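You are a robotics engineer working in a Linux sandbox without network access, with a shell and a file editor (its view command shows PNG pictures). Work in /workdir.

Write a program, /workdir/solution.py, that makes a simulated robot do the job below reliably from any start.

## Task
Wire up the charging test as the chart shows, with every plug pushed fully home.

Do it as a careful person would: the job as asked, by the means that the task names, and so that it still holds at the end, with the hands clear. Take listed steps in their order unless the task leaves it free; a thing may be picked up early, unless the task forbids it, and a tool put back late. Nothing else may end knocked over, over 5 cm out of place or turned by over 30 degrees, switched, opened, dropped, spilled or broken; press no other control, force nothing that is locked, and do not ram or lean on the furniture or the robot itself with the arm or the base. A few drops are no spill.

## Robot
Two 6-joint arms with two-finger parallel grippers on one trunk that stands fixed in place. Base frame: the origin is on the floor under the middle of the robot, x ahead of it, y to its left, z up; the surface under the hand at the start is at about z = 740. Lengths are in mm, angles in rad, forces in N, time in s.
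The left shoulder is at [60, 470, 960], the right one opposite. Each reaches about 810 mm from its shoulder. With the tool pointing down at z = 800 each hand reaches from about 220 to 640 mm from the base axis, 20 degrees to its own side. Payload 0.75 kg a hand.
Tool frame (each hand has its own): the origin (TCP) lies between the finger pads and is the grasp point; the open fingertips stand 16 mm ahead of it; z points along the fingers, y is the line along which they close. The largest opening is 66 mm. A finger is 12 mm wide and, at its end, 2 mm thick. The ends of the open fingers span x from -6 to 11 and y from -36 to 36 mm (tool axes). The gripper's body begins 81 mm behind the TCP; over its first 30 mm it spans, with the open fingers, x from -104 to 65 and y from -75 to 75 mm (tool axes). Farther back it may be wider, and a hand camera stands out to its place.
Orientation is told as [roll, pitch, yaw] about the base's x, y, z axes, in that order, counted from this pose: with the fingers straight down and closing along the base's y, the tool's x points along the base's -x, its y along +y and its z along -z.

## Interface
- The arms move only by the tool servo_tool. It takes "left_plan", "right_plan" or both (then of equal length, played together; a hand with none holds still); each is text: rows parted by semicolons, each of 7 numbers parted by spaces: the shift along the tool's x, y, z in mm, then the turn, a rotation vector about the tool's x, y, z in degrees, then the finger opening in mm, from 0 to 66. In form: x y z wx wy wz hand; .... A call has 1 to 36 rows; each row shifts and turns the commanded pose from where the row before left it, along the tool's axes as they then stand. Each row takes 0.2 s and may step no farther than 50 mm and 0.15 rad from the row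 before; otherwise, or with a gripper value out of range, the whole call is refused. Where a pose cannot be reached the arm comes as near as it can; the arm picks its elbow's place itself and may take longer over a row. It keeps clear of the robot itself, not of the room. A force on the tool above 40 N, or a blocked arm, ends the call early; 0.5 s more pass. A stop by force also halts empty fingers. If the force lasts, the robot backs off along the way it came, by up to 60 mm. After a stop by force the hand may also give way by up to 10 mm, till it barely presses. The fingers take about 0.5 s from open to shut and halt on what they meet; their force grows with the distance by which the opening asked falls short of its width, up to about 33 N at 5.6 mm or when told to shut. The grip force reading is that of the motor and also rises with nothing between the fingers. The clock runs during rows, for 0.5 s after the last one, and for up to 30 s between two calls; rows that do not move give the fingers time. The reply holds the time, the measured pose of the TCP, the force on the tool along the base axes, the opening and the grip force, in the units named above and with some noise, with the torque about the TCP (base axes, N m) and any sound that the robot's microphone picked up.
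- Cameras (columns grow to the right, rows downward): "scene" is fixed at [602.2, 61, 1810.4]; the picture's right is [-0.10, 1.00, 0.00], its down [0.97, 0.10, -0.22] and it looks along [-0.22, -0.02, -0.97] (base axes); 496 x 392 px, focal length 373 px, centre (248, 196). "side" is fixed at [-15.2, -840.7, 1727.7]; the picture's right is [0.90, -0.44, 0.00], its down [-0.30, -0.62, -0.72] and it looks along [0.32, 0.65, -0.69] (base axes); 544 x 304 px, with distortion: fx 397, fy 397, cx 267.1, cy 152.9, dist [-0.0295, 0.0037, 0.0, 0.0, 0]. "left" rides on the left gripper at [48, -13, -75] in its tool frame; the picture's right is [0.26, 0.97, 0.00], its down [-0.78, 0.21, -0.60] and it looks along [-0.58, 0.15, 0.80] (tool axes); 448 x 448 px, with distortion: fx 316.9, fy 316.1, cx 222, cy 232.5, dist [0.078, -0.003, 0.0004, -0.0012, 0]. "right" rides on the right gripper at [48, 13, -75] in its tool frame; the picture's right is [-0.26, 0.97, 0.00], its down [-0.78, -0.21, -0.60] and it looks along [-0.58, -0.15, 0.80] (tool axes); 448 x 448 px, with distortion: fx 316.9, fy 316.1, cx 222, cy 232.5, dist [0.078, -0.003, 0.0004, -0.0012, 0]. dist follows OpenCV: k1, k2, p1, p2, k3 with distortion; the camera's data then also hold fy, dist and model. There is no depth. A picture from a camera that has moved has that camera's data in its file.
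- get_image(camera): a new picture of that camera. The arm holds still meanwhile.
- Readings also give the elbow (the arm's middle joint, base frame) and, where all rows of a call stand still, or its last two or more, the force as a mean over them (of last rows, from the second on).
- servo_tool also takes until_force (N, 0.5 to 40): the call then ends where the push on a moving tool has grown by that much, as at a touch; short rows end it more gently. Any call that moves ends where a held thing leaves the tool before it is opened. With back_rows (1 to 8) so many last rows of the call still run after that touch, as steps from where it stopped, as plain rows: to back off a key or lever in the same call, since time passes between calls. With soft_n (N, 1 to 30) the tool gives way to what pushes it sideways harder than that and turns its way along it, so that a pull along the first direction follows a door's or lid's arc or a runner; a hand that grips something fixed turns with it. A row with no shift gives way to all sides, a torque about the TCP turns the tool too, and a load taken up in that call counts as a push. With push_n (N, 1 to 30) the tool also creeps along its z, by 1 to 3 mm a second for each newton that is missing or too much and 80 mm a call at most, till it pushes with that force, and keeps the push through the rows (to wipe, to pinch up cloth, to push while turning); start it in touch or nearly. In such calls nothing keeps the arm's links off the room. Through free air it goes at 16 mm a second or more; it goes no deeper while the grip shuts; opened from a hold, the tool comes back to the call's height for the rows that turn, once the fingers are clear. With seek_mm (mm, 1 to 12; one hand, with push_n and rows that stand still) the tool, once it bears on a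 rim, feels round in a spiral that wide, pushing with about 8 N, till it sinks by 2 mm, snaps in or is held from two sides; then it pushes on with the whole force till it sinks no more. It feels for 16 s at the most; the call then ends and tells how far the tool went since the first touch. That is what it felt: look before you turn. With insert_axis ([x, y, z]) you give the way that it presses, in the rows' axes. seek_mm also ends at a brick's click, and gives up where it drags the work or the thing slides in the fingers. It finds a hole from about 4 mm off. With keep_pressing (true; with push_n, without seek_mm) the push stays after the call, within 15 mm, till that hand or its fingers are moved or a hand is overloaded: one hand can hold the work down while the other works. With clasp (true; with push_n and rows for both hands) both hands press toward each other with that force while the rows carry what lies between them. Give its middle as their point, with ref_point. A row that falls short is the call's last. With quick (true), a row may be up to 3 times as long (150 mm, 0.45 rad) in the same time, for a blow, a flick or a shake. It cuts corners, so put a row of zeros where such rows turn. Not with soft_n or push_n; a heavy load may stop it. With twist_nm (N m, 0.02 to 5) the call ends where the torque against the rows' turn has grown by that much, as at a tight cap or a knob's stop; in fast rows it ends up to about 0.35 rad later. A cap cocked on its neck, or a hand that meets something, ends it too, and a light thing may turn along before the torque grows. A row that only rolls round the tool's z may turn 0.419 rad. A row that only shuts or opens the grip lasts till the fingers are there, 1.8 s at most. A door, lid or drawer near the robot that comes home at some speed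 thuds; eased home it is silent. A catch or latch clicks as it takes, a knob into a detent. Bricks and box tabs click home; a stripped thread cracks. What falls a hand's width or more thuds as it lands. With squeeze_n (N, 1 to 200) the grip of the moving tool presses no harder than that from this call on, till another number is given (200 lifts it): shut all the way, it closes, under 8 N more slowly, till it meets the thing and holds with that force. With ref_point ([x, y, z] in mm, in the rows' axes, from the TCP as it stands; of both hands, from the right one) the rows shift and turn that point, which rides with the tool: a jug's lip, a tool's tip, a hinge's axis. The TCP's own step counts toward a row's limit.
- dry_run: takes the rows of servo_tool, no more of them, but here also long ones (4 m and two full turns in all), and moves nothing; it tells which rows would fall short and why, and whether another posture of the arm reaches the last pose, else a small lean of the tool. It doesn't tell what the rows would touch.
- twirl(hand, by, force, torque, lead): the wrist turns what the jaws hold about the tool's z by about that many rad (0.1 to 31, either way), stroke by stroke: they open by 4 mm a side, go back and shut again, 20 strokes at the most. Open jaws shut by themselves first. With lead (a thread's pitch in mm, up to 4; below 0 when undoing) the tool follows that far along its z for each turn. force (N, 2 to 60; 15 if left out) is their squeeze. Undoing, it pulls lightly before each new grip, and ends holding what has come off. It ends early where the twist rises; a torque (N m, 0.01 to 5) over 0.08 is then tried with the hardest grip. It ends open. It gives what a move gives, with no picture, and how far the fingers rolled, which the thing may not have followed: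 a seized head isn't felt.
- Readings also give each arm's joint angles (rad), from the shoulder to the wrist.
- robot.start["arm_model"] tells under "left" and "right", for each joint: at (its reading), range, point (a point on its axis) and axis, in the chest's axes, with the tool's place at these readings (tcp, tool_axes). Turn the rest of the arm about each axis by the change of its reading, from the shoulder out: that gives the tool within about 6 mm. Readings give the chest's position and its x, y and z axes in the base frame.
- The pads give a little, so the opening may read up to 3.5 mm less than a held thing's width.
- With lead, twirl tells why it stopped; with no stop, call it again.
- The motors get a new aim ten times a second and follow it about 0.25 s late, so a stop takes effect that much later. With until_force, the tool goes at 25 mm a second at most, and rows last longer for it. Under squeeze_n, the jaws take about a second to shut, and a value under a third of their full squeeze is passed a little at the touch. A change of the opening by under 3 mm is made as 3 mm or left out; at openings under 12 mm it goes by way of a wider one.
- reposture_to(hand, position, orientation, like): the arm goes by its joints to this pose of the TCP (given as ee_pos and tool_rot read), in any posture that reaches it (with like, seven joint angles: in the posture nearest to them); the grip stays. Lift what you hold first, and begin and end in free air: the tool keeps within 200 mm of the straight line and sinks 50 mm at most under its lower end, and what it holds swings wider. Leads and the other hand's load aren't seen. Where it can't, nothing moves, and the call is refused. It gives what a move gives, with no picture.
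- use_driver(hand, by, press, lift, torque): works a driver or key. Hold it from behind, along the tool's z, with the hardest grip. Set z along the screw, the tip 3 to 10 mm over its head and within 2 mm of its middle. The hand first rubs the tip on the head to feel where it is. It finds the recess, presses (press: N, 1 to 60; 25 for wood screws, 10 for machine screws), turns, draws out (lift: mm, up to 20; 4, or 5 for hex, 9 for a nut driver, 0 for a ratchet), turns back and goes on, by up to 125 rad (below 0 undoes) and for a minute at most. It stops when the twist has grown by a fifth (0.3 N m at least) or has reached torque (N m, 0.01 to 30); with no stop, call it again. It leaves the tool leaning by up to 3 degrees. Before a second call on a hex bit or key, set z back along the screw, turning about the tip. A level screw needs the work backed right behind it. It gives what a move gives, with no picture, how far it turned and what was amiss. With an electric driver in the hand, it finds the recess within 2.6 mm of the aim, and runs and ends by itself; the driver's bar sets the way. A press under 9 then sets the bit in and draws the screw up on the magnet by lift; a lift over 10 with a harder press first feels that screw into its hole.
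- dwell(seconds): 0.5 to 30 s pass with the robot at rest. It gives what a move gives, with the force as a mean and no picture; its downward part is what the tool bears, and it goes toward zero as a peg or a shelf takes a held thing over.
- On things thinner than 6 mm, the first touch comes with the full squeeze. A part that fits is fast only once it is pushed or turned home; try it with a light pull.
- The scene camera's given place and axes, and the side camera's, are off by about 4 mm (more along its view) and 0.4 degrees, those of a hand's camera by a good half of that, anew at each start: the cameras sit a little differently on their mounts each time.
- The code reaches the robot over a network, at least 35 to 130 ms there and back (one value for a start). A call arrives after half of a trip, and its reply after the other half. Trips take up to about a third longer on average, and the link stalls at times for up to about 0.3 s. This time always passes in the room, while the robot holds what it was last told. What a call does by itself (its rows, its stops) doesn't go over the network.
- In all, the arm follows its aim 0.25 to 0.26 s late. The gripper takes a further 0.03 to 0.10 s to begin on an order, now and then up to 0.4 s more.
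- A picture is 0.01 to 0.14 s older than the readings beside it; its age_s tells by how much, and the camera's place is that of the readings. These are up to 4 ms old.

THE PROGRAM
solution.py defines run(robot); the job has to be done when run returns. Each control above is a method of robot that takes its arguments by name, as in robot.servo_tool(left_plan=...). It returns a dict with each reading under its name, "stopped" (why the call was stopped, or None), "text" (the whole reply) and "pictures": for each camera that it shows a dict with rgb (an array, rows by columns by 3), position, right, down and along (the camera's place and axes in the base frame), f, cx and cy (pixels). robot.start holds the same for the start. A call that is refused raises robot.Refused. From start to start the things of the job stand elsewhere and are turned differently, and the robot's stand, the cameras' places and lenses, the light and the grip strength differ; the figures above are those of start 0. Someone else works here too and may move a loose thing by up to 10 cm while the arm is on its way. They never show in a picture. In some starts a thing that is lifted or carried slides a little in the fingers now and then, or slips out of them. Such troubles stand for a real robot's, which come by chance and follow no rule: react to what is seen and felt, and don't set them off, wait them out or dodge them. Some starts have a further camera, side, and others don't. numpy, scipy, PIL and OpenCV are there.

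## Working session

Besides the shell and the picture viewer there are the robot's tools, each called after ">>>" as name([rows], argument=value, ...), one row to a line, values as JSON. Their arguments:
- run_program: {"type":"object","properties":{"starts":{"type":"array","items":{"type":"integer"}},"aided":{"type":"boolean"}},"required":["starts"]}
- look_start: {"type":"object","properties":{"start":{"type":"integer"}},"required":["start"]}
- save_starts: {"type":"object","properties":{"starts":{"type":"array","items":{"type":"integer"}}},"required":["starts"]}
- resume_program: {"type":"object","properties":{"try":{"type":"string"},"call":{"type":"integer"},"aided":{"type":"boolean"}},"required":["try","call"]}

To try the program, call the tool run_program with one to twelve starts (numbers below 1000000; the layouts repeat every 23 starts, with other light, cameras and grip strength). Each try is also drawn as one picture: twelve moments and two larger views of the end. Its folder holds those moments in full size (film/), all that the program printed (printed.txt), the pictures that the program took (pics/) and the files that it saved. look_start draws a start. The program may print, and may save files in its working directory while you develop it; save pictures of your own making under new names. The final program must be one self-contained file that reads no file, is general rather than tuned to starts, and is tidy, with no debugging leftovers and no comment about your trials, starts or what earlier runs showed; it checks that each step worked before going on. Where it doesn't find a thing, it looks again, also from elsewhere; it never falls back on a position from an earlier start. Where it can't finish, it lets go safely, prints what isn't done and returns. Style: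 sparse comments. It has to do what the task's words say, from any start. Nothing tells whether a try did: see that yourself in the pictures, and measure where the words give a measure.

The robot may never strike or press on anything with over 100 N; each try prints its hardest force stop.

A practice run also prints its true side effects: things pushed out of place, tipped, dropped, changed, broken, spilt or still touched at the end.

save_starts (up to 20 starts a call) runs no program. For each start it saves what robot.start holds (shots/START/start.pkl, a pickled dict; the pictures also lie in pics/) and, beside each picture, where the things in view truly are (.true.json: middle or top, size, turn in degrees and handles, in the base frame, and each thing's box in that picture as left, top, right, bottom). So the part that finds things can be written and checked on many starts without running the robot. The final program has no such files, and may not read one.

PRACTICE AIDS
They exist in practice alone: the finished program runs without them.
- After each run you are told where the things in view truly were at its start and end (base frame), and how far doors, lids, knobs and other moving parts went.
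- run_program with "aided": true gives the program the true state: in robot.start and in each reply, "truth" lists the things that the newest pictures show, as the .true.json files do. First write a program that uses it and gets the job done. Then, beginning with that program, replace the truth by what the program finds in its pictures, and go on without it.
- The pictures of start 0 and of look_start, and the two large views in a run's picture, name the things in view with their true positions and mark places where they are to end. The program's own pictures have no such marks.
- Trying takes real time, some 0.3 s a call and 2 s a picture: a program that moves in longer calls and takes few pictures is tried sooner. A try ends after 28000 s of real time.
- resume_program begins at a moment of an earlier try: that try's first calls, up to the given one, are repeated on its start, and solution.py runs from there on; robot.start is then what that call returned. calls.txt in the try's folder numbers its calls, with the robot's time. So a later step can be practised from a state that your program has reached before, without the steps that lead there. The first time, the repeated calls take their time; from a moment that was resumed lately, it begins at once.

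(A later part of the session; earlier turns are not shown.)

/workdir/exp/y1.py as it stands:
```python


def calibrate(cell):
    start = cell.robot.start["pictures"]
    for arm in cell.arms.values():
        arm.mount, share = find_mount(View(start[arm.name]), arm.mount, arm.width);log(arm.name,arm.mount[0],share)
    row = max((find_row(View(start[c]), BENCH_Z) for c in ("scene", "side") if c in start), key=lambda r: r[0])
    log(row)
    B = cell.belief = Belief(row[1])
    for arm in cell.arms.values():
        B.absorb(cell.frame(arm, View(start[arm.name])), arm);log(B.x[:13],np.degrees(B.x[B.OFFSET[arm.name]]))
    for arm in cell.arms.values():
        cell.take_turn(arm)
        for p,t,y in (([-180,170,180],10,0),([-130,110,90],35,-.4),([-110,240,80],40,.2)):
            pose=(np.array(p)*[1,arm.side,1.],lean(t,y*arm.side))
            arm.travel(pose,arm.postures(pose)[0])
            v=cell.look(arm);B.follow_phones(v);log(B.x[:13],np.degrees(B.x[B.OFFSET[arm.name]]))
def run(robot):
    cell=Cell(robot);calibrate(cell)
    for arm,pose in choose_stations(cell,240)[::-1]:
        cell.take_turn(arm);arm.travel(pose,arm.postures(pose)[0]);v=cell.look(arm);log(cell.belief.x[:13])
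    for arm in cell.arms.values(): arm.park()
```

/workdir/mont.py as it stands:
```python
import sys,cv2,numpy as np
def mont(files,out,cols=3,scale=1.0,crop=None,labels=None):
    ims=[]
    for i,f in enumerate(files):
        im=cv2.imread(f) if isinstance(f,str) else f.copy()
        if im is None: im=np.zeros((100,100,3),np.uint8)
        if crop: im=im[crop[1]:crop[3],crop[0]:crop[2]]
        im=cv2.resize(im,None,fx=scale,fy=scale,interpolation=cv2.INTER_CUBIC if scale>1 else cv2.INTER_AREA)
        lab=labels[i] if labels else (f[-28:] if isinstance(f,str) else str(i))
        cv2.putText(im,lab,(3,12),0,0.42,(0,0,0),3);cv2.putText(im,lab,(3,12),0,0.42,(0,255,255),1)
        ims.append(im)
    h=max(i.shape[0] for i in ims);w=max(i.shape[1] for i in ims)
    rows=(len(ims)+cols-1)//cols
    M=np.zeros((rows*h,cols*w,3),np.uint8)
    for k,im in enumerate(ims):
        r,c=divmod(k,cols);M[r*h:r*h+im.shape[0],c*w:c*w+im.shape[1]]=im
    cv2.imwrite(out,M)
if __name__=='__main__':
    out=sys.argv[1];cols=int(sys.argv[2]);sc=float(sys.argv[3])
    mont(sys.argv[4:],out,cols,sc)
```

```bash
cd /workdir; cat src/f_job.py; cat src/dbg.py src/x_res.py
```

```text
# ---------------------------------------------------------------- the job

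EXTRA_MOVE = 4.0


def twisted(link):
    """Whether a lead's ends have to change sides for this link, which puts a loop into its cord."""
    return SOCKETS[link[0]][1] < SOCKETS[link[1]][1]


def hazard(plug, link):
    """How much a finished link's hanging cord would be in the way of taking a plug."""
    ys, (x, y, _) = np.array([SOCKETS[socket][1] for socket in link]), plug.pose[0] - 5 * plug.pose[1][:, 0]
    half = np.ptp(ys) / 2 + 6
    depth = 135 - 0.47 * half
    near = norm(oval(-28, ys.mean(), depth, half, 25, 90, 270) - [x, y]).min()
    inside = norm([min(x + 28, 0) / depth, (y - ys.mean()) / half]) < 1
    return max(math.exp(-(near / 30) ** 2), 0.8 * inside) + (x > -65 and np.abs(ys - y).min() < 35)


def strain(plug, socket, mate):
    """How likely a lead is to roll a loose end over, because its ends lie the wrong way round."""
    crossing = mate.pose[0][1] - plug.pose[0][1] + 45 * (heading(mate.pose[1]) - heading(plug.pose[1]))
    return (np.clip(30 + crossing * (1 - 2 * LINKS[socket].index(socket)), 0, 160) / 36) ** 2


def schedule(leads, links):
    """For each lead and link that may come first: the least tangling to be expected, and the order that gives it."""
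    places = [np.mean([plug.pose[0][1] for plug in lead]) for lead in leads]
    middles = [np.mean([SOCKETS[socket][1] for socket in link]) for link in links]
    lateness = [twisted(link) * abs(SOCKETS[link[0]][1] - SOCKETS[link[1]][1]) for link in links]

    def trouble(i, k, loose, empty):
        low, high = sorted([places[i], middles[k]])
        return (high - low) / 250 + 2 * sum(lateness[m] < lateness[k] for m in empty) + \
            sum(0.4 * (low < places[j] < high) + hazard(leads[j][0], links[k]) + hazard(leads[j][1], links[k]) for j in loose)

    @functools.lru_cache(None)
    def options(loose, empty):
        found = []
        for i, k in itertools.product(loose, empty):
            if leads[i][0].kind == SOCKETS[links[k][0]][0]:
                cost, order = min(options(loose - {i}, empty - {k}), default=(0, ()))
                found.append((cost + trouble(i, k, loose - {i}, empty - {k}), ((i, k), *order)))
        return found

    return options(frozenset(range(len(leads))), frozenset(range(len(links))))


class Planner:
    """Weighs up the moves of one loose plug: into its socket, or first to a better place on the bench."""

    def __init__(self, job, plug, socket):
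        self.job, self.cell, self.plug, self.socket = job, job.cell, plug, socket
        self.other = next(other for other in LINKS[socket] if other != socket)
        self.finished = [link for link in CHART if set(link) <= self.cell.seated]
        self.surroundings = Surroundings(job.survey, plug, [self.cell.plug_in(name) for name in self.cell.seated])
        self.outs = ways_out(plug, self.surroundings)
        self.stranded = not (plug.mate.socket or self.reaches(plug.mate, self.other))

    def before(self, socket):
        return shifted(self.cell.plug_in(socket).pose, -EX * 6)

    def reaches(self, plug, socket):
        return plug.upright() and bool(best_way(holders(self.cell, [Grasp(plug, 40), Grasp(plug, 24)]), self.before(socket)))

    def buried(self, plug):
        return max((hazard(plug, link) for link in self.finished), default=0)

    def bother(self, socket, loose):
        """Trouble to be expected from plugging one end in while the other lies loose there."""
        first = self.cell.plug_in(socket)
        drag, (x, y, _) = max(0, norm(loose.tail() - first.tail()) - 220), loose.pose[0] - first.pose[0]
        return drag / 60 + 4 * math.exp(-(y / 30) ** 2 - (x / 110) ** 2) + strain(first, socket, loose) + 4 * self.buried(loose)

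    def holders(self, grasps):
        for grasp in grasps:
            grasp.among(self.surroundings)
            grasp.cost += 4 * sum(norm(grasp.tool()[0] - place) < 6 for place in self.job.botched)
        return holders(self.cell, grasps)

    def direct(self):
        """The cost and the way of plugging in now."""
        grasps = [Grasp(self.plug, tilt, 0, along, space) for tilt, along, space
                  in itertools.product((40, 32, 24, 15), (-8, -5, -2, 1, 4), (7, 4.5)) if self.plug.upright()]
        way = best_way(self.holders(grasps), self.before(self.socket), self.outs)
        if not way:
            return math.inf, None
        later = 0 if self.plug.mate.socket else self.bother(self.socket, self.plug.mate) + 1.5 * EXTRA_MOVE * self.stranded
        return way.cost + later + 3 * self.job.tries[self.socket, True], way

    def spots(self, coming):
        """Places on the bench for the plug, with what they cost apart from reach."""
        plug, mate, spots = self.plug, self.plug.mate, []
        for x, y, yaw in itertools.product(range(-80, -221, -20), range(-420, 421, 30), (0, -0.6, 0.6)):
            spot = Plug(plug.kind, (np.array([x, y, plug.half[2]]), turn(yaw)))
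            if norm(spot.pose[0] - plug.pose[0]) > 35 and (norm(spot.tail() - mate.tail()) < 215 or not mate.socket):
                spots.append(spot)
        mate_first = 0 if mate.socket else EXTRA_MOVE * self.stranded
        own_first = 0 if mate.socket else self.bother(self.socket, mate) + 1.5 * EXTRA_MOVE * self.stranded
        for spot, litter in zip(spots, self.job.survey.litter(plug, [spot.pose for spot in spots])):
            yaw, place = heading(spot.pose[1]), spot.pose[0]
            cost = 0.006 * norm(place - plug.pose[0]) + 0.004 * norm(place - self.before(self.socket)[0]) + 0.018 * litter
            cost += 0.6 * abs(yaw) + 0.3 * abs(wrap(yaw - heading(plug.pose[1]))) + strain(spot, self.socket, mate)
            cost += max(0, norm(spot.tail() - mate.tail()) - 220) / 60 + 6 * self.buried(spot) + 8 * sum(hazard(spot, link) for link in coming)
            yield cost + (0 if mate.socket else min(own_first, mate_first + self.bother(self.other, spot))), spot

    def staged(self, limit=math.inf, coming=()):
        """The cost and the way of laying the plug down elsewhere, off the cords of finished and coming links."""
        plug, shifts = self.plug, self.job.tries[self.socket, False]
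        base, best = EXTRA_MOVE + 3 * shifts, None
        if base + 1 >= limit:
            return math.inf, None
        roll = 0 if plug.upright() else (0.6, -0.6)[shifts % 2]
        grasps = [Grasp(plug, *how, roll=roll) for how in itertools.product((40, 24, 10, -10), (0, 1), (-9, -2, 5), (7, 4.5))]
        grasps += [Grasp(plug, tilt, flip, 0, 5.5, steps) for tilt, flip, steps
                   in itertools.product((40, 20, 0), (0, 1), range(6, 40, 3))]
        options = self.holders(grasps)[:36]
        for cost, spot in sorted(self.spots(coming), key=lambda option: option[0])[:300 if options else 0]:
            cost += base
            if cost + options[0][1].cost < limit:
                cost += EXTRA_MOVE * sum(not self.reaches(Plug(plug.kind, shifted(spot.pose, EY * d)), self.socket) for d in (20, -20))
                pose = at_height(spot.pose, plug.pose[0][2])
                way = best_way([option for option in options if cost + option[1].cost < limit], pose, self.outs)
                if way and cost + way.cost < limit:
                    best, limit = way, cost + way.cost
        return limit if best else math.inf, best


class Job:
    def __init__(self, robot):
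        self.cell, self.hold, self.survey, self.link = Cell(robot), None, None, None
        self.stations, self.leads, self.tried, self.straightened = {}, [], set(), set()
        self.failures, self.tries, self.botched, self.closer = collections.Counter(), collections.Counter(), [], []

    def calibrate(self):
        """Finds the cameras on the hands, the devices, and how each arm's readings are off."""
        cell = self.cell
        views = {name: View(picture) for name, picture in cell.robot.start["pictures"].items()}
        for attempt in range(4):
            fits = {name: find_mount(views[name], cell.arms[name].mount, cell.arms[name].width) for name in HANDS}
            for name, (mount, share) in fits.items():
                if share > 0.7:
                    cell.arms[name].mount = mount
            for name, view in views.items():
                view.pose = view.given
            cameras = HANDS if attempt == 2 else set(views) - set(HANDS)
            score, row = max((find_row(views[name], BENCH_Z) for name in cameras), key=lambda found: found[0])
            log("mounts", [f[1] for f in fits.values()], "row", score, row)  #D
            if score > 0.2 and min(share for _, share in fits.values()) > 0.7:
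                cell.belief = Belief(row)
                for name, arm in cell.arms.items():
                    cell.belief.absorb(cell.frame(arm, views[name]), arm)
                if all(map(self.calibrate_arm, cell.arms.values())):
                    return
            cell.belief = Belief([0, 0, BENCH_Z, 0])
            for arm in cell.arms.values():
                arm.opening = OPEN
                arm.travel((np.array([300, (330 - 50 * attempt) * arm.side, 260]), lean(0, -0.15 * attempt * arm.side)))
            views = {name: cell.picture(name) for name in views}
        raise Trouble("the devices were not found")

    def calibrate_arm(self, arm):
        cell, good = self.cell, 0
        cell.take_turn(arm)
        arm.opening = OPEN
        for x, y, z, tilt, yaw in ((-170, 180, 180, 10, 0), (-120, 130, 90, 35, -0.4), (-110, 260, 80, 30, 0.2)):
            pose = np.array([x, y * arm.side, z]), lean(tilt, yaw * arm.side)
            arm.travel(pose, arm.postures(pose)[0])
            good += cell.absorb(cell.frame(arm, cell.picture(arm.name)), arm) > 0.6
        log("calibrated", arm.name, good, cell.belief.x[:13], np.degrees(cell.belief.x[cell.belief.OFFSET[arm.name]]))  #D
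        return good >= 2

    def look_around(self, height, span=()):
        """Surveys the bench from above, all of it or only around a span of y, and checks the plugs that are in."""
        cell, views = self.cell, []
        if height not in self.stations:
            self.stations[height] = choose_stations(cell, height)
        for arm, pose, y in sorted(self.stations[height], key=lambda station: station[0] is not cell.active):
            if not span or min(span) - 130 < y < max(span) + 130:
                cell.take_turn(arm)
                arm.opening = OPEN
                arm.travel(pose, arm.postures(pose)[0])
                views.append(cell.look(arm))
        self.survey = Survey([Layer(view, cell.solids()) for view in views])
        for socket in sorted(self.tried):
            if not span or min(span) - 45 < SOCKETS[socket][1] < max(span) + 45:
                self.check(socket, views)

    def inspect(self, view, socket):
        """The plug that a picture shows in a socket, how far it stands out, and its skew in degrees; or None."""
        plug = self.cell.plug_in(socket)
        size, pivot = view.focal[0] / norm(plug.pose[0] - view.pose[0]), np.eye(6)
        pivot[1, 5], pivot[2, 4] = -plug.half[0], plug.half[0]
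        doubt = pivot @ np.diag(spread([4, 0.5, 0.4], [1, 1.5, 3]) ** 2) @ pivot.T
        pose, _, share = fit_plug(view, plug.kind, plug.pose, doubt, (5, 4, 3, 2, 2), int(4 + 4 * size))
        score, axis = contrast(view, plug.kind, pose), pose[1][:, 0]
        out, *aside = self.cell.belief.socket(socket)[0] - pose[0] - axis * plug.half[0]
        skew = math.degrees(norm(axis - plug.pose[1][:, 0]))
        log("  gap", socket, "%.2f %.2f out %.1f skew %.0f" % (share, score, out, skew), np.array(aside))  #D
        self.fitted = pose  #D
        if share > 0.45 and score > 0.3 and norm(aside) < 2.5 and out < plug.nose + 2:
            return Plug(plug.kind, (pose[0], plug.pose[1]), socket=socket), out, skew

    def check(self, socket, views):
        """Has a close look at a socket unless these pictures plainly show it as it is thought to be."""
        corners, seated = plug_corners(SOCKETS[socket][0], self.cell.plug_in(socket).pose, 2), socket in self.cell.seated
        views = sorted(views, key=lambda view: -sharpness(view, corners).min())[:3]
        sightings = filter(None, (self.inspect(view, socket) for view in views if sharpness(view, corners).min() > 0.4))
        limit = 20 if socket in self.straightened else 6
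        if seated != any(not seated or out < 2 and skew < limit for _, out, skew in sightings):
            plug = self.cell.plug_in(socket)
            way = best_way(holders(self.cell, [Grasp(plug, tilt, space=5.5) for tilt in (40, 32, 24, 15)]), plug.pose)
            log("REVISIT", socket)  #D
            if way:
                self.approach(way, 36)
                self.verify(way, socket)

    def verify(self, way, socket, heard=False):
        """With the open hand just behind a socket: notes whether its plug is home, and presses it in if not."""
        cell, grasp = self.cell, way.grasp
        for attempt in range(4):
            view = cell.look(way.arm)
            sighting = self.inspect(view, socket)
            snap(view, "after", [plug_outline(view, SOCKETS[socket][0], self.fitted)[0]])  #D
            if not (sighting or heard):
                break
            grasp.plug, out, skew = sighting or (grasp.plug, 0, 0)
            if out < 2 + 1.2 * heard and (skew < 5 or socket in self.straightened):
                cell.seated.add(socket)
                return
            log("REPRESS", socket, attempt)  #D
            cell.seated.discard(socket)
            self.straightened.add(socket)
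            self.hold, snaps = pinch(way.arm, grasp), cell.snaps
            if attempt < 2:
                self.hold.move(self.hold.facing(socket, grasp.plug.nose - out), push=10, ramp=3)
                self.hold.press(socket, inside=True)
            else:
                self.hold.insert(socket)
            heard = cell.snaps > snaps
            self.let_go()
        if socket in cell.seated or attempt:
            cell.seated.discard(socket)
            self.link = LINKS[socket]
            raise Trouble(f"the plug is not in {socket}")

    def find_leads(self, links):
        """The leads of the same colours as those of these links that are not yet wired at both ends."""
        cell, found = self.cell, []
        for kinds in sorted({tuple(SOCKETS[socket][0] for socket in link) for link in links}):
            alike = [link for link in self.open_links() if SOCKETS[link[0]][0] == kinds[0]]
            seated = [cell.plug_in(socket) for link in alike for socket in link if socket in cell.seated]
            found += self.survey.leads(kinds, len(alike), seated, self.leads, self.closer)
        sure = [(a, b) for a, b, margin in found if margin > 8]
        self.leads = sure + [old for old in self.leads if not any(a.near(b) for a in old for b in itertools.chain(*sure))]
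        return found

    def next_plugs(self):
        """The loose ends of the link that is due, and those of other leads that lie where its cord will hang."""
        seated = self.cell.seated
        self.link = min(self.open_links(), key=lambda link: self.failures[link] - 2.5 * bool(set(link) & seated))
        if set(self.link) & seated:
            other, socket = sorted(self.link, key=lambda socket: socket not in seated)
            for a, b, margin in self.find_leads([self.link]):
                if other in (a.socket, b.socket) and margin > max(8 - 1.5 * self.failures[self.link], 2):
                    return [(a if b.socket else b, socket)], []
            raise Trouble(f"the cord from {other} cannot be followed")
        links = [link for link in CHART if not set(link) & seated]
        found = [lead for lead in self.find_leads(links) if not (lead[0].socket or lead[1].socket)]
        leads = [(b, a) if a.kind == b.kind and strain(b, "HUB IN", a) < strain(a, "HUB IN", b) else (a, b) for a, b, _ in found]
        plans = [(cost + 0.6 * self.failures[links[order[0][1]]] + 3 * (found[order[0][0]][2] < 8), order)
                 for cost, order in schedule(leads, links)]
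        if not plans:
            raise Trouble("a lead is missing")
        log("plan", [(round(c, 1), [(int(leads[i][0].pose[0][1]), links[k][0]) for i, k in o]) for c, o in sorted(plans)[:2]])  #D
        ends = [end for i, k in min(plans)[1] for end in zip(leads[i], links[k])]
        self.link = LINKS[ends[0][1]]
        return ends[:2], [(plug, socket) for plug, socket in ends[2:] if hazard(plug, self.link) > 0.5]

    def choose(self):
        """The next move: its way, the socket that the plug is meant for, and whether it goes in now."""
        ends, obstacles = self.next_plugs()
        for plug, socket in obstacles:
            cost, way = Planner(self, plug, socket).staged(coming=[self.link])
            log("evict", socket, plug.pose[0], "%.1f" % cost, way and (way.goal[0], way.cost))  #D
            if way and self.tries[socket, False] < 2 and way.cost < 14 and hazard(Plug(plug.kind, way.goal), self.link) < 0.4:
                return way, socket, False
        planners = [Planner(self, plug, socket) for plug, socket in ends]
        options = [(*planner.direct(), planner.socket, True) for planner in planners]
        for planner in planners:
            options.append((*planner.staged(min(option[0] for option in options)), planner.socket, False))
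        log("options", [(o[2], o[3], round(o[0], 1), round(o[1].cost, 1)) for o in options if o[1]])  #D
        _, way, socket, home = min(options, key=lambda option: option[0])
        if not way:
            raise Trouble("the plug is out of reach")
        return way, socket, home

    def approach(self, way, distance):
        self.cell.take_turn(way.arm)
        way.arm.opening = way.grasp.opening
        way.arm.travel(backed(way.grasp.tool(), distance), way.posture)

    def pick(self, way):
        """Takes a plug from the bench, slides it clear and lifts it."""
        arm, grasp, plug = way.arm, way.grasp, way.grasp.plug
        log("pick", arm.name, plug.kind, plug.pose[0], round(math.degrees(heading(plug.pose[1]))), grasp.how, "mess %.1f cost %.1f" % (grasp.mess, way.cost), "out", way.out[0] - plug.pose[0], way.posture)  #D
        self.botched.append(grasp.tool()[0])
        self.approach(way, 40)
        view = self.cell.look(arm)
        if not grasp.steps:
            seen = grasp.plug = identify(view, plug.kind, plug.pose[0], heading(plug.pose[1]), 4, 25)
            log("  above %.2f" % seen.score, seen.upright(), show(gap(seen.pose, plug.pose)))  #D
            snap(view, "above", [plug_outline(view, plug.kind, seen.pose)[0]])  #D
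            if seen.score < 0.4 or norm(seen.pose[0] - plug.pose[0]) > 12 or seen.upright() != plug.upright():
                self.closer.append((plug, seen if seen.score > 0.6 and seen.near(plug) else Plug(plug.kind, plug.pose, 0.1)))
                raise Trouble("the plug does not lie where it was seen")
        if grasp.steps: snap(view, "above", [plug.cord[:40], [grasp.tool()[0] + grasp.tool()[1] @ PINCH]])  #D
        self.closer.clear()
        hold = self.hold = pinch(arm, grasp)
        if not grasp.steps and abs(arm.width + 1.1 - grasp.width) > 1.6:
            self.let_go()
            raise Trouble("the fingers did not shut on the plug alone")
        if plug.upright() and not grasp.steps:
            hold.look(0.7, [2, 0.5, 2])
        out = shifted(hold.pose(), way.out[0] - plug.pose[0])
        hold.carry(out, at_height(out, LIFT), step=14)
        self.botched.clear()
        return hold

    def fetch(self, way, socket, home):
        """Plugs one plug in, or else moves it to a better place."""
        cell, plug = self.cell, way.grasp.plug
        log("=====" if home else "STAGE", socket, way.goal[0], heading(way.goal[1]))  #D
        self.tries[socket, home] += 1
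        hold = self.pick(way)
        if not home:
            hold.lay(way.goal)
            plug.pose, self.hold, self.tries[socket, True] = way.goal, None, 0
            self.failures[self.link] += self.tries[socket, False] > 3
            return
        hold.carry(at_height(hold.facing(socket, -STAND_OFF), LIFT), step=25)
        snaps = cell.snaps
        self.tried.add(socket)
        hold.insert(socket)
        self.let_go()
        plug.pose = cell.plug_in(socket).pose
        self.straightened.discard(socket)
        cell.seated.add(socket)
        self.verify(way, socket, cell.snaps > snaps)
        self.tries[socket, True] = self.tries[socket, False] = 0
        log("SEATED", socket)  #D

    def let_go(self):
        hold, self.hold = self.hold, None
        hold.release()

    def recover(self):
        """Lays down whatever is held, away from the devices, and draws the fingers back."""
        hold, self.hold = self.hold, None
        if hold and hold.pose()[0][2] > 15 and not hold.lost():
            place, R = hold.pose()
            spot = np.array([min(place[0], -100), place[1], hold.plug.half[2]]), turn(heading(R))
            try:
                hold.move(at_height(spot, place[2]), step=12, ramp=3)
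                return hold.lay(spot)
            except Trouble:
                pass
        if hold:
            hold.release()

    def open_links(self):
        return [link for link in CHART if not set(link) <= self.cell.seated]

    def work(self):
        self.calibrate()
        span, setbacks = (), 0
        for _ in range(60):
            if setbacks > 20:
                break
            try:
                self.look_around((240, 200, 275)[setbacks % 3], span)
                if not self.open_links():
                    break
                pops, (way, socket, home) = self.cell.pops, self.choose()
                plug = way.grasp.plug
                self.fetch(way, socket, home)
                begun = len(set(self.link) & self.cell.seated) == 1 and self.cell.pops == pops
                span = (plug.pose[0][1], plug.mate.pose[0][1]) if begun and not self.failures[self.link] else ()
            except (Trouble, self.cell.robot.Refused) as trouble:
                log("TROUBLE", trouble)  #D
                span, setbacks = (), setbacks + 1
                self.failures[self.link] += 1
                self.recover()
                if setbacks > 7: break  #D


def run(robot):
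    job = Job(robot)
    for step in (job.work, job.recover, *(arm.park for arm in job.cell.arms.values())):
        try:
            step()
        except (Trouble, robot.Refused) as trouble:
            print("Stopped:", trouble)
    for link in job.open_links():
        print("Not done: %s to %s" % link)


import pickle, time, os
np.set_printoptions(linewidth=220, suppress=True, precision=2)
REC = []
def log(*a, **k):
    with open('say.txt', 'a') as f: print('[%d]' % len(REC), *a, file=f, **k)
def record(cell, tool, arguments, reply):
    r = dict(reply); r['tool'] = tool; r['args'] = arguments; r['x'] = cell.belief.x.copy()
    r['aim'] = {h: (a.aim.copy(), a.q.copy(), np.array(a.friction(a.q)[0]-a.q+np.outer([-1,1],a.friction(a.q)[1]))) for h, a in cell.arms.items()}
    r['mount'] = {h: a.mount for h, a in cell.arms.items()}; r['width'] = {h: a.width for h, a in cell.arms.items()}; r['doubt'] = cell.belief.doubt.copy() if r['pictures'] else None
    r['seated'] = set(cell.seated); REC.append(r)
    odd = [l for l in reply['text'].split('\n') if not l.startswith(('left', 'right', 'chest', 'clock', 'taken', 'stops so'))]
    if odd or reply['stopped']: log('REPLY', reply['stopped'], odd)
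def show(d): return d*[1,1,1,57.3,57.3,57.3]
def sketch(sv, leads):
    if not hasattr(sv,'im'):
        b=sv.quality.argmax(0)
        sv.im=(np.take_along_axis(np.array([l.flat for l in sv.layers]),b[None,...,None],0)[0]*(sv.quality.max(0)>0)[...,None]).clip(0,255).astype(np.uint8)[...,::-1].copy()
    im=sv.im
    line=lambda c,closed,col:cv2.polylines(im,[((c-Layer.CORNER)[:,::-1]*16).astype(np.int32)],closed,col,1,cv2.LINE_AA,4)
    for lead,col in zip(leads,[(255,0,0),(0,150,0),(255,0,255),(0,0,0)]):
        if lead[0].kind=='round': col=(255,255,0)
        for q in lead[:2]:
            c=np.array([[1,1],[1,-1],[-1,-1],[-1,1]])*q.half[:2];line(np.r_[c[:1],[[q.half[0]+q.nose,0]],c[1:]]@q.level()[1][:2,:2].T+q.pose[0][:2],True,col)
        line(lead[0].cord[:,:2],False,col)
    sv.picture=im[::-1,::-1]
    if REC: cv2.imwrite('s_%04d_survey.jpg'%len(REC),sv.picture,[1,88])
def snap(view, name, points=None, scale=2):
    im = cv2.resize(view.rgb[..., ::-1], None, fx=scale, fy=scale, interpolation=cv2.INTER_CUBIC)
    for k, P in enumerate(points or []):
        if len(P):
            for u in view.project(np.array(P)).clip(-999,999): cv2.circle(im, tuple(int(v) for v in ((u + .5) * scale - .5) * 16), 12, [(255, 0, 255), (0, 255, 0), (255, 255, 0), (0, 0, 255)][k % 4], -1, cv2.LINE_AA, 4)
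    cv2.imwrite('s_%04d_%s.jpg' % (len(REC), name), im[::-1, ::-1], [1, 88])
_run = run
def run(robot):
    try: _run(robot)
    except Exception:
        import traceback; log(traceback.format_exc()); raise
    finally:
        pickle.dump([robot.start] + REC, open('log.pkl', 'wb'))


def restore(robot, name, call):
    import pickle
    L = pickle.load(open('/workdir/runs/%s/log.pkl' % name, 'rb'))
    now, robot.start = robot.start, L[0]
    job = Job(robot)
    cell, j = job.cell, call
    while L[j].get('doubt') is None: j -= 1
    cell.belief.x, cell.belief.doubt, cell.seated = L[call]['x'].copy(), L[j]['doubt'].copy(), set(L[call]['seated'])
    job.tried = set(cell.seated)
    j = call
    while 'left_ee_pos' not in L[j]: j -= 1
    for h, arm in cell.arms.items():
        arm.read(L[j]); arm.mount = L[call]['mount'][h]; arm.restart(L[call]['aim'][h][0].copy()); arm.opening = min(arm.width, OPEN)
    return job
```

```bash
cd /workdir; cat src/y1.py; echo ------; cat src/y2.py; cat st.sh sh.sh sv.py pv.py q6.py; ls runs; nproc
```

```text
def sight(job, arm, plug, tag):
    g = Grasp(plug, 24)
    arm.opening = 40
    arm.travel(backed(g.tool(), 50))
    view = job.cell.look(arm)
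    seen = identify(view, plug.kind, plug.pose[0], heading(plug.pose[1]), 6, 35)
    log(tag, 'upright', seen.upright(), '%.2f' % seen.score, seen.pose[0], round(math.degrees(heading(seen.pose[1]))))
    snap(view, 'after', [plug_outline(view, plug.kind, seen.pose)[0]])
    return seen


def run(robot):
    job = restore(robot, '018_start3', 921)
    cell = job.cell
    plug = Plug('narrow', (np.array([-156.3, -0.4, 6.4]), turn(math.radians(-60)) @ rod(EX * math.pi / 2)))
    arm = cell.arms['left']
    cell.take_turn(arm)
    plug = sight(job, arm, plug, 'start')
    for sign, wait in ((1, 1), (1, 60), (-1, 1), (-1, 90)):
        opts = []
        for tilt, flip, yaw in itertools.product((0, 10, 24, 40), (0, 1), (-0.6, 0, 0.6)):
            g = Grasp(plug, tilt, flip)
            spot = np.array([-170, 10, 6.5]), turn(yaw)
            high = at_height(spot, 130)[0], spot[1] @ rod(EX * 1.5 * sign)
            low = at_height(spot, 8)[0], spot[1] @ rod(EX * 0.6 * sign)
            for hand in cell.arms.values():
                if g.fits(hand) and g.fits(hand, low) and g.fits(hand, high):
                    route = [backed(g.tool(), 40), g.tool()] + [chain(p, g.pose) for p in (at_height(plug.level(), 60), high, at_height(low, 62), low)]
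                    for q in hand.postures(raised(route[0])):
                        opts.append((min(0.25, hand.ease(route, q)) - 0.03 * abs(yaw), tilt, flip, yaw, hand, q, g, high, low))
        e, tilt, flip, yaw, hand, q, g, high, low = max(opts, key=lambda o: o[0])
        log('best', sign, wait, e, tilt, flip, yaw, hand.name)
        if e < 0.05: continue
        way = Way(hand, g, plug.level(), low)
        way.posture = q
        hold = job.pick(way)
        hold.move(high, step=20, rest=1)
        snap(cell.look(hand), 'hand')
        for i in range(wait // 30): cell.call('dwell', seconds=30)
        hold.move(at_height(low, 62), shifted(low, EZ * 8), step=25)
        hold.move(shifted(low, EZ * 1.5), step=3)
        hold.release()
        snap(cell.look(hand), 'hand')
        cell.take_turn(arm)
        plug.pose = low[0], turn(yaw)
        plug = sight(job, arm, plug, 'result')
        if plug.upright() or plug.score < 0.5: break
------


def truth_of(job, kind, near):
    for cam in ('side', 'scene'):
        if cam in job.cell.robot.start['pictures']:
            r = job.cell.call('get_image', camera=cam)
            things = r['truth']['things'] if isinstance(r['truth'], dict) else r['truth']
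            c = [(placed(np.array(t['centre']), inverse(job.cell.belief.bench())), t) for t in things if t['name'].startswith(kind)]
            c = [x for x in c if norm(x[0][:2] - near) < 130 and all(norm(x[0] - o) > 12 for o in job.others)]
            if c:
                p, t = min(c, key=lambda x: norm(x[0][:2] - near))
                return p.round(0), 'yaw', round(math.degrees(wrap(math.radians(t['yaw'] + 90)))), 'tilt', t['tilt']
    return (None,)


def run(robot):
    job = Job(robot)
    cell = job.cell
    job.calibrate()
    job.look_around(240)
    found = job.find_leads(job.open_links())
    lead = min((l for l in found if l[0].kind == 'wide'), key=lambda l: l[0].pose[0][1])
    job.others = [p.pose[0] for l in found if l is not lead for p in l[:2]]
    k = int(abs(lead[0].pose[0][0])) % 2
    plug, socket, side = (lead[0], 'METER OUT', -1)
    _, way = Planner(job, plug, socket).direct()
    hold = job.pick(way)
    arm = hold.arm
    end = at_height(hold.facing(socket, -STAND_OFF), 40)
    last = plug.mate.pose[0][:2]
    for x, dy, shift in [(x, dy, 0) for x in (-190, -140, -100) for dy in (-200, -150, -100, -60)] + [(x, dy, -170) for x in (-190, -130) for dy in (100, 160)] + [(-140, -150, 0)]:
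        goal = shifted(end, EY * shift)
        land = np.array([x + 55, goal[0][1] + dy, 345]), np.eye(3)
        top = np.r_[last + [55, 0], 345], np.eye(3)
        e = arm.ease([hold.tool(p) for p in (top, land, goal)])
        if e < 0.05:
            log('skip', x, dy, e)
            continue
        hold.carry(top, step=25)
        hold.move(land, step=20, rest=3)
        a = truth_of(job, 'narrow', land[0][:2] - [55, 0])
        hold.carry(goal, step=20)
        b = truth_of(job, 'narrow', land[0][:2] - [55, 0])
        log('RESULT', x, dy, 'hang', a[0] is not None and a[0] - land[0], a[1:], 'lies', b[0] is not None and b[0] - EY * goal[0][1], b[1:])
        last = land[0][:2] - [55, 0] if b[0] is None else b[0][:2]
    job.recover()
#!/bin/bash
# st.sh run : compact status per start
for d in /workdir/runs/$1*; do echo "== $(basename $d)"; grep "SEATED\|TROUBLE\|STAGE\|REVISIT\|REPRESS\|REFUSED\|Error\|pop\|REPLY [^N]\|PHONE" $d/say.txt | sed 's/ phone//;s/REPLY None//;s/REPLY stopped.*/STOP/;s/\(REFUSED .\).*/\1/;s/\(STAGE\).*/\1/;s/\(PHONE .\).*/\1/;s/SEATED /+/' | tr '\n' ' '; echo; echo "taps $(grep -c 'tap aim' $d/say.txt)"; done
#!/bin/bash
# sh.sh run start from to
awk -v a=$3 -v b=$4 -F'[][]' '$2+0>=a && $2+0<=b' runs/$1*_start$2/say.txt | sed 's/np.float64//g;s/array//g;s/  */ /g;s/\[ /[/g' | grep -v "${5:-candidate}" | cut -c1-${W:-170}
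from pv import *
fs=[]
for spec in sys.argv[1:]:
    p=spec.split(':');fs+=files(p[0],p[1],int(p[2]),int(p[3]),['survey'])
ims=[]
for f in fs:
    im=cv2.imread(f)[10:350,90:1030];ims.append(cv2.resize(im,None,fx=.55,fy=.55,interpolation=cv2.INTER_AREA))
mont(ims,'v/a.jpg',3,labels=[f.split('_start')[-1].replace('_survey.jpg','').replace('/s_',' ') for f in fs])
from tools import *
import sys
def files(run,s,a,b,kinds=None):
    f=sorted(glob.glob(f'/workdir/runs/{run}*_start{s}/s_*.jpg'))
    return [x for x in f if a<=int(x.split('s_')[-1][:4])<=b and (not kinds or any(k in x for k in kinds))]
def tile(f,w=400,h=330):
    im=cv2.imread(f)
    if 'survey' not in f: im=im[120:880,:]
    k=min(w/im.shape[1],h/im.shape[0]);return cv2.resize(im,None,fx=k,fy=k,interpolation=cv2.INTER_AREA)
def view(fs,cols=4,w=400,h=330): mont([tile(f,w,h) for f in fs],'v/a.jpg',cols,labels=[f.split('_start')[-1] for f in fs])
if __name__=='__main__':
    a=sys.argv[1:];fs=[]
    for spec in a:
        p=spec.split(':');fs+=files(p[0],p[1],int(p[2]),int(p[3]),p[4].split(',') if len(p)>4 else ['above','_at','hand','after'])
    view(fs,*((2,780,290) if 'survey' in fs[0] else (5,310,270) if len(fs)>12 else ()))
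from off import *
import sys
class Stop(Exception): pass
ims=[]
for spec in sys.argv[1:]:
    run,*calls=spec.split(':');R=Rep(run)
    for i in map(int,calls):
        quiet();job=job_at(R,i);t0=time.time()
        S.log=lambda *a,**k:print('   ',*a) if not str(a[0]).startswith(('   cand','  lead')) else None
        print(run,i,sorted(job.cell.seated))
        def pick(way):
            print('    PICK',way.arm.name,way.grasp.plug.kind,way.grasp.plug.pose[0],way.grasp.how,'mess %.1f cost %.1f'%(way.grasp.mess,way.cost),'out',way.out[0]-way.grasp.plug.pose[0],'goal',way.goal[0],round(S.heading(way.goal[1]),1))
            plug=way.grasp.plug;sur=S.Surroundings(job.survey,plug,[job.cell.plug_in(s) for s in job.cell.seated])
            im=cloudpic(job,plug,sur,way);cv2.putText(im,'%s %d %.0f'%(run[-2:],i,way.grasp.mess),(3,16),0,.55,(0,0,255),2);ims.append(im)
            raise Stop
        job.pick=pick
        try:
            c=job.choose();t1=time.time();job.fetch(*c)
        except Stop: pass
        except S.Trouble as t: print('    TROUBLE',t)
        print('    time %.1f %.1f'%(t1-t0,time.time()-t1))
if ims: sheet(ims,4)
003_start0
004_start0
004_start2
004_start7
005_start0
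006_start0
007_start0
008_start0
009_start0
010_start0
011_start0
012_start0
013_start0
013_start10
013_start16
013_start19
013_start3
013_start5
014_start0
015_start0
015_start2
015_start7
016_start0
016_start7
017_start1
017_start10
017_start13
017_start3
017_start9
018_start10
018_start11
018_start3
018_start8
019_start3
020_start3
021_start3
022_start3
023_start11
024_start0
024_start7
025_start3
2
```

```bash
cd /workdir; cat runs/024_start0/say.txt | grep -v candidate | cut -c1-200 | tail -30; echo; cat runs/024_start7/say.txt | grep "RESULT\|skip" | cut -c1-200; cat lay.py; ls shots | wc -l; cat off.py; ls v | head -50
```

```text
[10] calibrated left 3 [538.6   -0.99 740.33  -0.     0.08  -0.12   0.    -0.    -0.07   0.   -10.38  -0.05   0.  ] [ 0.34 -0.02 -0.02 -0.01 -1.27 -0.37]
[20] calibrated right 3 [536.22  -4.54 740.35  -0.01   0.08  -0.08   0.    -0.    -0.03   0.   -11.86  -0.37   0.01] [ 0.75  0.34 -0.33 -2.95  1.38 -0.62]
[20] stations 1561 [('right', array([-160,  -80,  240])), ('left', array([-100,  120,  240])), ('right', array([-160, -400,  240])), ('left', array([-100,  360,  240])), ('right', array([-100, -200,  
[37]   lead (array([-111., -229.]), -15, 0.79) (array([ -84., -128.]), -15, 0.77) cost 16 margin 58
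[37]   lead (array([-75.,  37.]), -1, 0.97) (array([-76., -69.]), 2, 0.9) cost 17 margin 32
[37]   lead (array([-75., 378.]), -16, 0.99) (array([-102.,  278.]), -16, 0.82) cost 9 margin 46
[37]   lead (array([-143.,   63.]), 34, 0.88) (array([-62., -11.]), 36, 0.86) cost 22 margin 33
[37]   lead (array([-205., -267.]), 22, 0.71) (array([-163., -362.]), 22, 0.79) cost 27 margin 28
[37] pick right wide [-204.74 -266.73    4.5 ] 22 (40, 0, -2, 7, 0) mess 0.0 cost 0.0 out [0. 0. 0.] [ 0.86 -0.2   2.69  1.69 -0.34 -1.24]
[41]   above 1.00 True [-0.1  -0.46  0.21  0.1   0.83  0.3 ]
[46]   at miss 1.2 share 1.00 [ 0.11  0.03 -0.18 -0.19 -0.32 -0.14] [ 0.99 -0.64 -0.46  0.25  0.   -0.08] [1.3 1.8 2.6]
[47]   width 15.9 17.0
[48]    hand 1.00 [-0.15 -0.26  0.53  0.22 -0.34 -1.73] w 15.9
[49] skip -190 -200 -0.05166203146916759
[54] RESULT -190 -150 hang [ -55.     10.85 -286.  ] ('yaw', -169, 'tilt', 4) lies [-188.   -129.15    4.  ] ('yaw', -72, 'tilt', 90)
[59] RESULT -190 -100 hang [ -53.    -13.15 -283.  ] ('yaw', -167, 'tilt', 8) lies [-186.    -89.15    4.  ] ('yaw', -67, 'tilt', 90)
[64] RESULT -190 -60 hang [ -51.    -13.15 -285.  ] ('yaw', -168, 'tilt', 8) lies [-185.    -52.15    4.  ] ('yaw', -74, 'tilt', 90)
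[64] skip -140 -200 -0.071118985039623
[69] RESULT -140 -150 hang [ -71.     40.85 -281.  ] ('yaw', -180, 'tilt', 4) lies [-132.   -125.15    4.  ] ('yaw', -48, 'tilt', 90)
[74] RESULT -140 -100 hang [ -49.     -6.15 -285.  ] ('yaw', -173, 'tilt', 7) lies [-138.    -82.15    4.  ] ('yaw', -42, 'tilt', 90)
[79] RESULT -140 -60 hang [ -54.     -5.15 -284.  ] ('yaw', -174, 'tilt', 7) lies [-140.    -41.15    4.  ] ('yaw', -53, 'tilt', 90)
[79] skip -100 -200 -0.08310467952772216
[84] RESULT -100 -150 hang [ -70.     47.85 -278.  ] ('yaw', 177, 'tilt', 5) lies [ -95.   -133.15    4.  ] ('yaw', -37, 'tilt', 90)
[89] RESULT -100 -100 hang [ -54.     -7.15 -285.  ] ('yaw', -176, 'tilt', 8) lies [-104.    -81.15    4.  ] ('yaw', -26, 'tilt', 90)
[94] RESULT -100 -60 hang [ -58.     -3.15 -284.  ] ('yaw', -177, 'tilt', 7) lies [-106.    -42.15    4.  ] ('yaw', -20, 'tilt', 90)
[99] RESULT -190 100 hang [ -21.     17.85 -286.  ] ('yaw', -179, 'tilt', 9) lies [-186.    105.85    4.  ] ('yaw', -136, 'tilt', 90)
[104] RESULT -190 160 hang [ -43.    -17.15 -283.  ] ('yaw', 170, 'tilt', 12) lies [-180.    160.85    4.  ] ('yaw', -180, 'tilt', 90)
[109] RESULT -130 100 hang [ -72.     41.85 -279.  ] ('yaw', 155, 'tilt', 7) lies [-104.     78.85    6.  ] ('yaw', 59, 'tilt', 90)
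[114] RESULT -130 160 hang [ -41.    -16.15 -282.  ] ('yaw', 162, 'tilt', 12) lies [-129.    162.85    4.  ] ('yaw', -178, 'tilt', 90)
[119] RESULT -140 -150 hang [ -43.     62.85 -279.  ] ('yaw', 147, 'tilt', 6) lies [-117.   -107.15    4.  ] ('yaw', -59, 'tilt', 90)

[53] RESULT -190 -200 hang [ -38.    -13.15 -284.  ] ('yaw', -169, 'tilt', 9) lies [-154.   -135.15    3.  ] ('yaw', -55, 'tilt', 89)
[58] RESULT -190 -150 hang [ -39.      6.85 -284.  ] ('yaw', -172, 'tilt', 6) lies [-178.   -130.15    4.  ] ('yaw', -76, 'tilt', 88)
[63] RESULT -190 -100 hang [ -49.    -13.15 -282.  ] ('yaw', -171, 'tilt', 8) lies [-176.    -82.15    5.  ] ('yaw', -62, 'tilt', 82)
[68] RESULT -190 -60 hang [ -48.     -9.15 -282.  ] ('yaw', -172, 'tilt', 7) lies [-186.    -52.15    5.  ] ('yaw', -78, 'tilt', 92)
[73] RESULT -140 -200 hang [ -69.     44.85 -281.  ] ('yaw', 176, 'tilt', 6) lies [-128.   -167.15    3.  ] ('yaw', -59, 'tilt', 90)
[78] RESULT -140 -150 hang [ -50.     -3.15 -283.  ] ('yaw', -178, 'tilt', 6) lies [-136.   -127.15    3.  ] ('yaw', -60, 'tilt', 89)
[83] RESULT -140 -100 hang [ -54.     -7.15 -284.  ] ('yaw', -177, 'tilt', 7) lies [-139.    -82.15    4.  ] ('yaw', -49, 'tilt', 87)
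[88] RESULT -140 -60 hang [ -54.     -6.15 -284.  ] ('yaw', -178, 'tilt', 6) lies [-139.    -48.15    4.  ] ('yaw', -44, 'tilt', 87)
[93] RESULT -100 -200 hang [ -68.     44.85 -280.  ] ('yaw', 175, 'tilt', 6) lies [ -97.   -164.15    3.  ] ('yaw', -46, 'tilt', 90)
[98] RESULT -100 -150 hang [ -53.      0.85 -283.  ] ('yaw', -179, 'tilt', 5) lies [-102.   -127.15    3.  ] ('yaw', -43, 'tilt', 90)
[103] RESULT -100 -100 hang [ -58.     -7.15 -284.  ] ('yaw', -179, 'tilt', 6) lies [-104.    -81.15    3.  ] ('yaw', -30, 'tilt', 89)
[108] RESULT -100 -60 hang [ -58.     -7.15 -284.  ] ('yaw', -179, 'tilt', 6) lies [-105.    -48.15    4.  ] ('yaw', -22, 'tilt', 87)
[113] RESULT -190 100 hang [ -25.      9.85 -281.  ] ('yaw', -179, 'tilt', 9) lies [-186.     90.85    3.  ] ('yaw', -137, 'tilt', 90)
[118] RESULT -190 160 hang [ -44.    -21.15 -280.  ] ('yaw', 168, 'tilt', 12) lies [-176.    165.85    5.  ] ('yaw', -171, 'tilt', 77)
[123] RESULT -130 100 hang [ -71.     40.85 -279.  ] ('yaw', 156, 'tilt', 6) lies [-128.     99.85    3.  ] ('yaw', -144, 'tilt', 90)
[128] RESULT -130 160 hang [ -64.     35.85 -276.  ] ('yaw', 149, 'tilt', 6) lies [-114.    156.85    3.  ] ('yaw', 171, 'tilt', 90)
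[133] RESULT -140 -150 hang [ -35.     59.85 -276.  ] ('yaw', 140, 'tilt', 6) lies [-117.   -111.15    5.  ] ('yaw', -122, 'tilt', 90)
from rep import *
def leads(s):
    T=truth(s);row=rowof(s);out=[]
    for i,t in enumerate(T):
        if 'lead' in t['name']:
            ps=[x for x in T[i+1:i+3] if 'plug' in x['name']]
            P=true_plugs(ps,row);c=np.array(t['corners'])-row
            out.append((t['name'],P,c))
    return out
def ucord(P):
    (k1,(p1,R1),_,_),(k2,(p2,R2),_,_)=P
    a=p1-R1[:,0]*15;b=p2-R2[:,0]*14
    t=np.linspace(0,1,60)[:,None]
    for h in np.arange(20,400,3):
        c=(1-t)**3*a+3*(1-t)**2*t*(a-R1[:,0]*h)+3*(1-t)*t*t*(b-R2[:,0]*h)+t**3*b
        if S.norm(np.diff(c,axis=0)).sum()>296: break
    return c
if __name__=='__main__':
  ims=[]
  for s in range(23):
    im=np.full((210,520,3),255,np.uint8);f=lambda p:(np.c_[260-p[:,1]*.5,30-p[:,0]*.5]*16).astype(np.int32)
    for sol in S.SOLIDS: cv2.fillPoly(im,[f(np.array([[0,sol[0,1]],[0,sol[1,1]],[40,sol[1,1]],[40,sol[0,1]]]))],(200,200,200),cv2.LINE_AA,4)
    for k,y,_ in S.SOCKETS.values(): cv2.polylines(im,[f(np.array([[0,y],[12,y]]))],False,(0,0,0),2,cv2.LINE_AA,4)
    x=277-rowof(s)[0];cv2.polylines(im,[f(np.array([[x,-500],[x,500]]))],False,(200,200,255),1,cv2.LINE_AA,4)
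    y=-rowof(s)[1];cv2.polylines(im,[f(np.array([[0,y],[-340,y]]))],False,(200,255,200),1,cv2.LINE_AA,4)
    for (n,P,c),col in zip(leads(s),[(255,0,0),(0,150,0),(255,0,255),(0,120,255),(0,0,0)]):
        if 'power' in n: col=(0,0,0)
        if len(P)==2: cv2.polylines(im,[f(ucord(P))],False,col,1,cv2.LINE_AA,4)
        for k,(p,R),_,_ in P:
            h=S.PLUGS[k][0];q=np.array([[1,1,0],[1,-1,0],[-1,-1,0],[-1,1,0]])*h@R.T+p
            (cv2.fillPoly(im,[f(q)],col,cv2.LINE_AA,4) if k=='wide' else cv2.polylines(im,[f(q)],True,col,1,cv2.LINE_AA,4))
    cv2.putText(im,str(s),(3,20),0,.6,(0,0,255),2);cv2.rectangle(im,(0,0),(519,209),(120,120,120));ims.append(im)
  ims.append(ims[0]*0)
  cv2.imwrite('v/a.png',np.vstack([np.hstack(ims[i:i+3]) for i in range(0,24,3)]))
40
from rep import *
import time,re
class Refused(Exception): pass
def job_at(R,i):
    R.Refused=Refused
    idx=[];j=i
    while j>0:
        r=R.L[j]
        if r['pictures']:
            R.at(j);h=list(r['pictures'])[0];a=R.cell.arms[h]
            if a.width>60 and a.pose()[0][2]>190: idx.append(j)
            elif idx: break
        j-=1
        if len(idx)>=8 or (idx and j<idx[-1]-8): break
    views=[seen(R,j) for j in idx[::-1]]
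    R.at(i);R.cell.seated=set(R.L[i]['seated'])
    job=S.Job(R);job.cell=R.cell
    job.survey=S.Survey([S.Layer(v,R.cell.solids()) for v in views]);job.views=views
    return job
def cloudpic(job,plug,sur,way=None):
    im=mosaic(job.survey).copy();c=(plug.pose[0][:2]-S.Layer.CORNER).astype(int)
    K=2;im=cv2.resize(im,None,fx=K,fy=K,interpolation=cv2.INTER_CUBIC)
    f=lambda P:((P[:,:2]-S.Layer.CORNER+.5)[:,::-1]*K).astype(np.int32)
    o=np.argsort(sur.points[:,2]);im2=im.copy()
    for (u,v),z in zip(f(sur.points[o]),sur.points[o,2]): cv2.rectangle(im2,(u-1,v-1),(u+2,v+2),(int(255-z*4.5),int(z*4.5),0),-1)
    im=cv2.addWeighted(im,.55,im2,.45,0)
    cv2.polylines(im,[f(plug.cord[:45])],False,(0,0,255))
    if way:
        for sol in S.finger_solids(way.grasp.opening): cv2.polylines(im,[cv2.convexHull(f(S.placed(sol,way.grasp.tool())))],True,(255,0,255))
        cv2.polylines(im,[f(np.array([plug.pose[0],way.out[0],way.goal[0]]))],False,(0,160,0))
    im=cv2.copyMakeBorder(im,300,300,300,300,0)
    return np.ascontiguousarray(im[300+c[0]*K-190:300+c[0]*K+130,300+c[1]*K-190:300+c[1]*K+190][::-1,::-1])
a.jpg
a.png
a1.jpg
b.jpg
b.png
c.png
m.jpg
m2.jpg
```

```bash
cd /workdir; python3 lay.py; cat rep.py tools.py
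```

```text
from tools import *
import solution as S
np.set_printoptions(linewidth=220, suppress=True, precision=2)
S.log=lambda *a,**k:print(*a,**k)
class Rep:
    def __init__(s,run):
        s.L=log(run);s.start=s.L[0];s.cell=S.Cell(s);s.B=s.cell.belief
        for h,arm in s.cell.arms.items(): arm.mount=S.find_mount(S.View(s.start['pictures'][h]),arm.mount,arm.width)[0]
    def at(s,i):
        r=s.L[i];s.B.x=r['x'].copy()
        if r.get('doubt') is not None: s.B.doubt=r['doubt'].copy()
        j=i
        while 'left_ee_pos' not in s.L[j]: j-=1
        for h,a in s.cell.arms.items():
            a.read(s.L[j])
            if 'mount' in r: a.mount=r['mount'][h]
        if r['pictures']:
            h=list(r['pictures'])[0];v=S.View(r['pictures'][h])
            if h in S.HANDS: return s.cell.arms[h],s.cell.frame(s.cell.arms[h],v)
def draw(v,pts=(),scale=2,crop=None):
    im=cv2.resize(v.rgb[...,::-1],None,fx=scale,fy=scale,interpolation=cv2.INTER_CUBIC)
    for k,P in enumerate(pts):
        if len(P):
            for u in v.project(np.array(P)): cv2.circle(im,tuple(int(x) for x in ((u+.5)*scale-.5)*16),14,[(255,0,255),(0,255,0),(255,255,0),(0,0,255)][k%4],-1,cv2.LINE_AA,4)
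    if crop:
        c=v.project(np.array(pts[0])).mean(0)*scale;im=cv2.getRectSubPix(im,(crop,crop),tuple(map(float,c)))
    return np.ascontiguousarray(im[::-1,::-1])
def sheet(ims,cols,out='v/m.jpg'):
    ims=list(ims)+[ims[0]*0]*(-len(ims)%cols)
    cv2.imwrite(out,np.vstack([np.hstack(ims[i:i+cols]) for i in range(0,len(ims),cols)]))

def quiet(): S.log=lambda *a,**k:None
def pics(R): return [i for i,r in enumerate(R.L) if i and r['pictures']]
def seen(R,i):
    arm,v=R.at(i);v.share=R.B.absorb(v,arm);return v
def true_plugs(things,row):
    out=[]
    for t in things:
        if 'plug' in t['name']:
            k=t['name'].split()[0];R=S.turn(np.radians(t['yaw']+90));out.append((k,(np.array(t['centre'])-row-R[:,0]*S.PLUGS[k][2]/2,R),t['tilt'],t['foot_top_z']))
    return out
def rowof(s): return np.array([537,0,740.])+rowoff(s)
def path(p):
    trail,i,L=p;out=[]
    for place,par in trail[::-1]: out.append(place[i]);i=par[i]
    return np.array(out)
def mosaic(sv):
    b=sv.quality.argmax(0)
    return (np.take_along_axis(np.array([l.flat for l in sv.layers]),b[None,...,None],0)[0]*(sv.quality.max(0)>0)[...,None]).clip(0,255).astype(np.uint8)[...,::-1].copy()
def mark(im,p):
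    for q in [p]:
        c=np.array([[1,1],[1,-1],[-1,-1],[-1,1]])*q.half[:2];c=np.r_[c[:1],[[q.half[0]+q.nose,0]],c[1:]]@q.pose[1][:2,:2].T+q.pose[0][:2]
        cv2.polylines(im,[((c-S.Layer.CORNER)[:,::-1]*16).astype(np.int32)],True,{'wide':(255,0,0),'narrow':(0,160,0),'round':(0,0,255)}[q.kind],1,cv2.LINE_AA,4)
import pickle,json,glob,os,numpy as np,cv2
from scipy.spatial.transform import Rotation as Rot
from mont import mont
def start(s): return pickle.load(open(f'shots/{s}/start.pkl','rb'))
def truth(s): return json.load(open(f'shots/{s}/pics/000_scene.true.json'))['things']
def rowoff(s):
    # offset of the row against start 0
    L=[(0,0),(0,0),(-50,-50),(-50,0),(0,-50),(-50,50),(-50,0),(0,50),(-50,100),(0,0),(0,-100),(-50,-50),(-50,-50),(-100,-50),(-50,50),(0,0),(-50,0),(-50,-50),(0,-100),(0,-100),(0,-50),(-50,100),(0,0)]
    return np.array([*L[s%23],0.])
def camRt(p):
    R=np.array([p['right'],p['down'],p['along']],float); u,_,v=np.linalg.svd(R); return u@v,np.array(p['position'],float)
def proj(p,X,Rt=None):
    R,t=Rt or camRt(p); Y=(np.asarray(X,float)-t)@R.T
    x=Y[...,0]/Y[...,2];y=Y[...,1]/Y[...,2]
    d=p.get('dist',np.zeros(5)); r2=x*x+y*y; k=1+d[0]*r2+d[1]*r2*r2
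    xd=x*k+2*d[2]*x*y+d[3]*(r2+2*x*x); yd=y*k+d[2]*(r2+2*y*y)+2*d[3]*x*y
    return np.stack([p['f']*xd+p['cx'],p.get('fy',p['f'])*yd+p['cy']],-1)
def rect(p,o,u,v,nu,nv,Rt=None):
    g=np.mgrid[0:nv,0:nu]; X=np.array(o,float)+g[1][...,None]*np.array(u,float)+g[0][...,None]*np.array(v,float)
    m=proj(p,X,Rt).astype(np.float32)
    return cv2.remap(np.ascontiguousarray(p['rgb'][...,::-1]),m[...,0],m[...,1],cv2.INTER_CUBIC)
def log(run): 
    d=sorted(glob.glob(f'runs/{run}*'))[0]
    return pickle.load(open(d+'/log.pkl','rb'))
```

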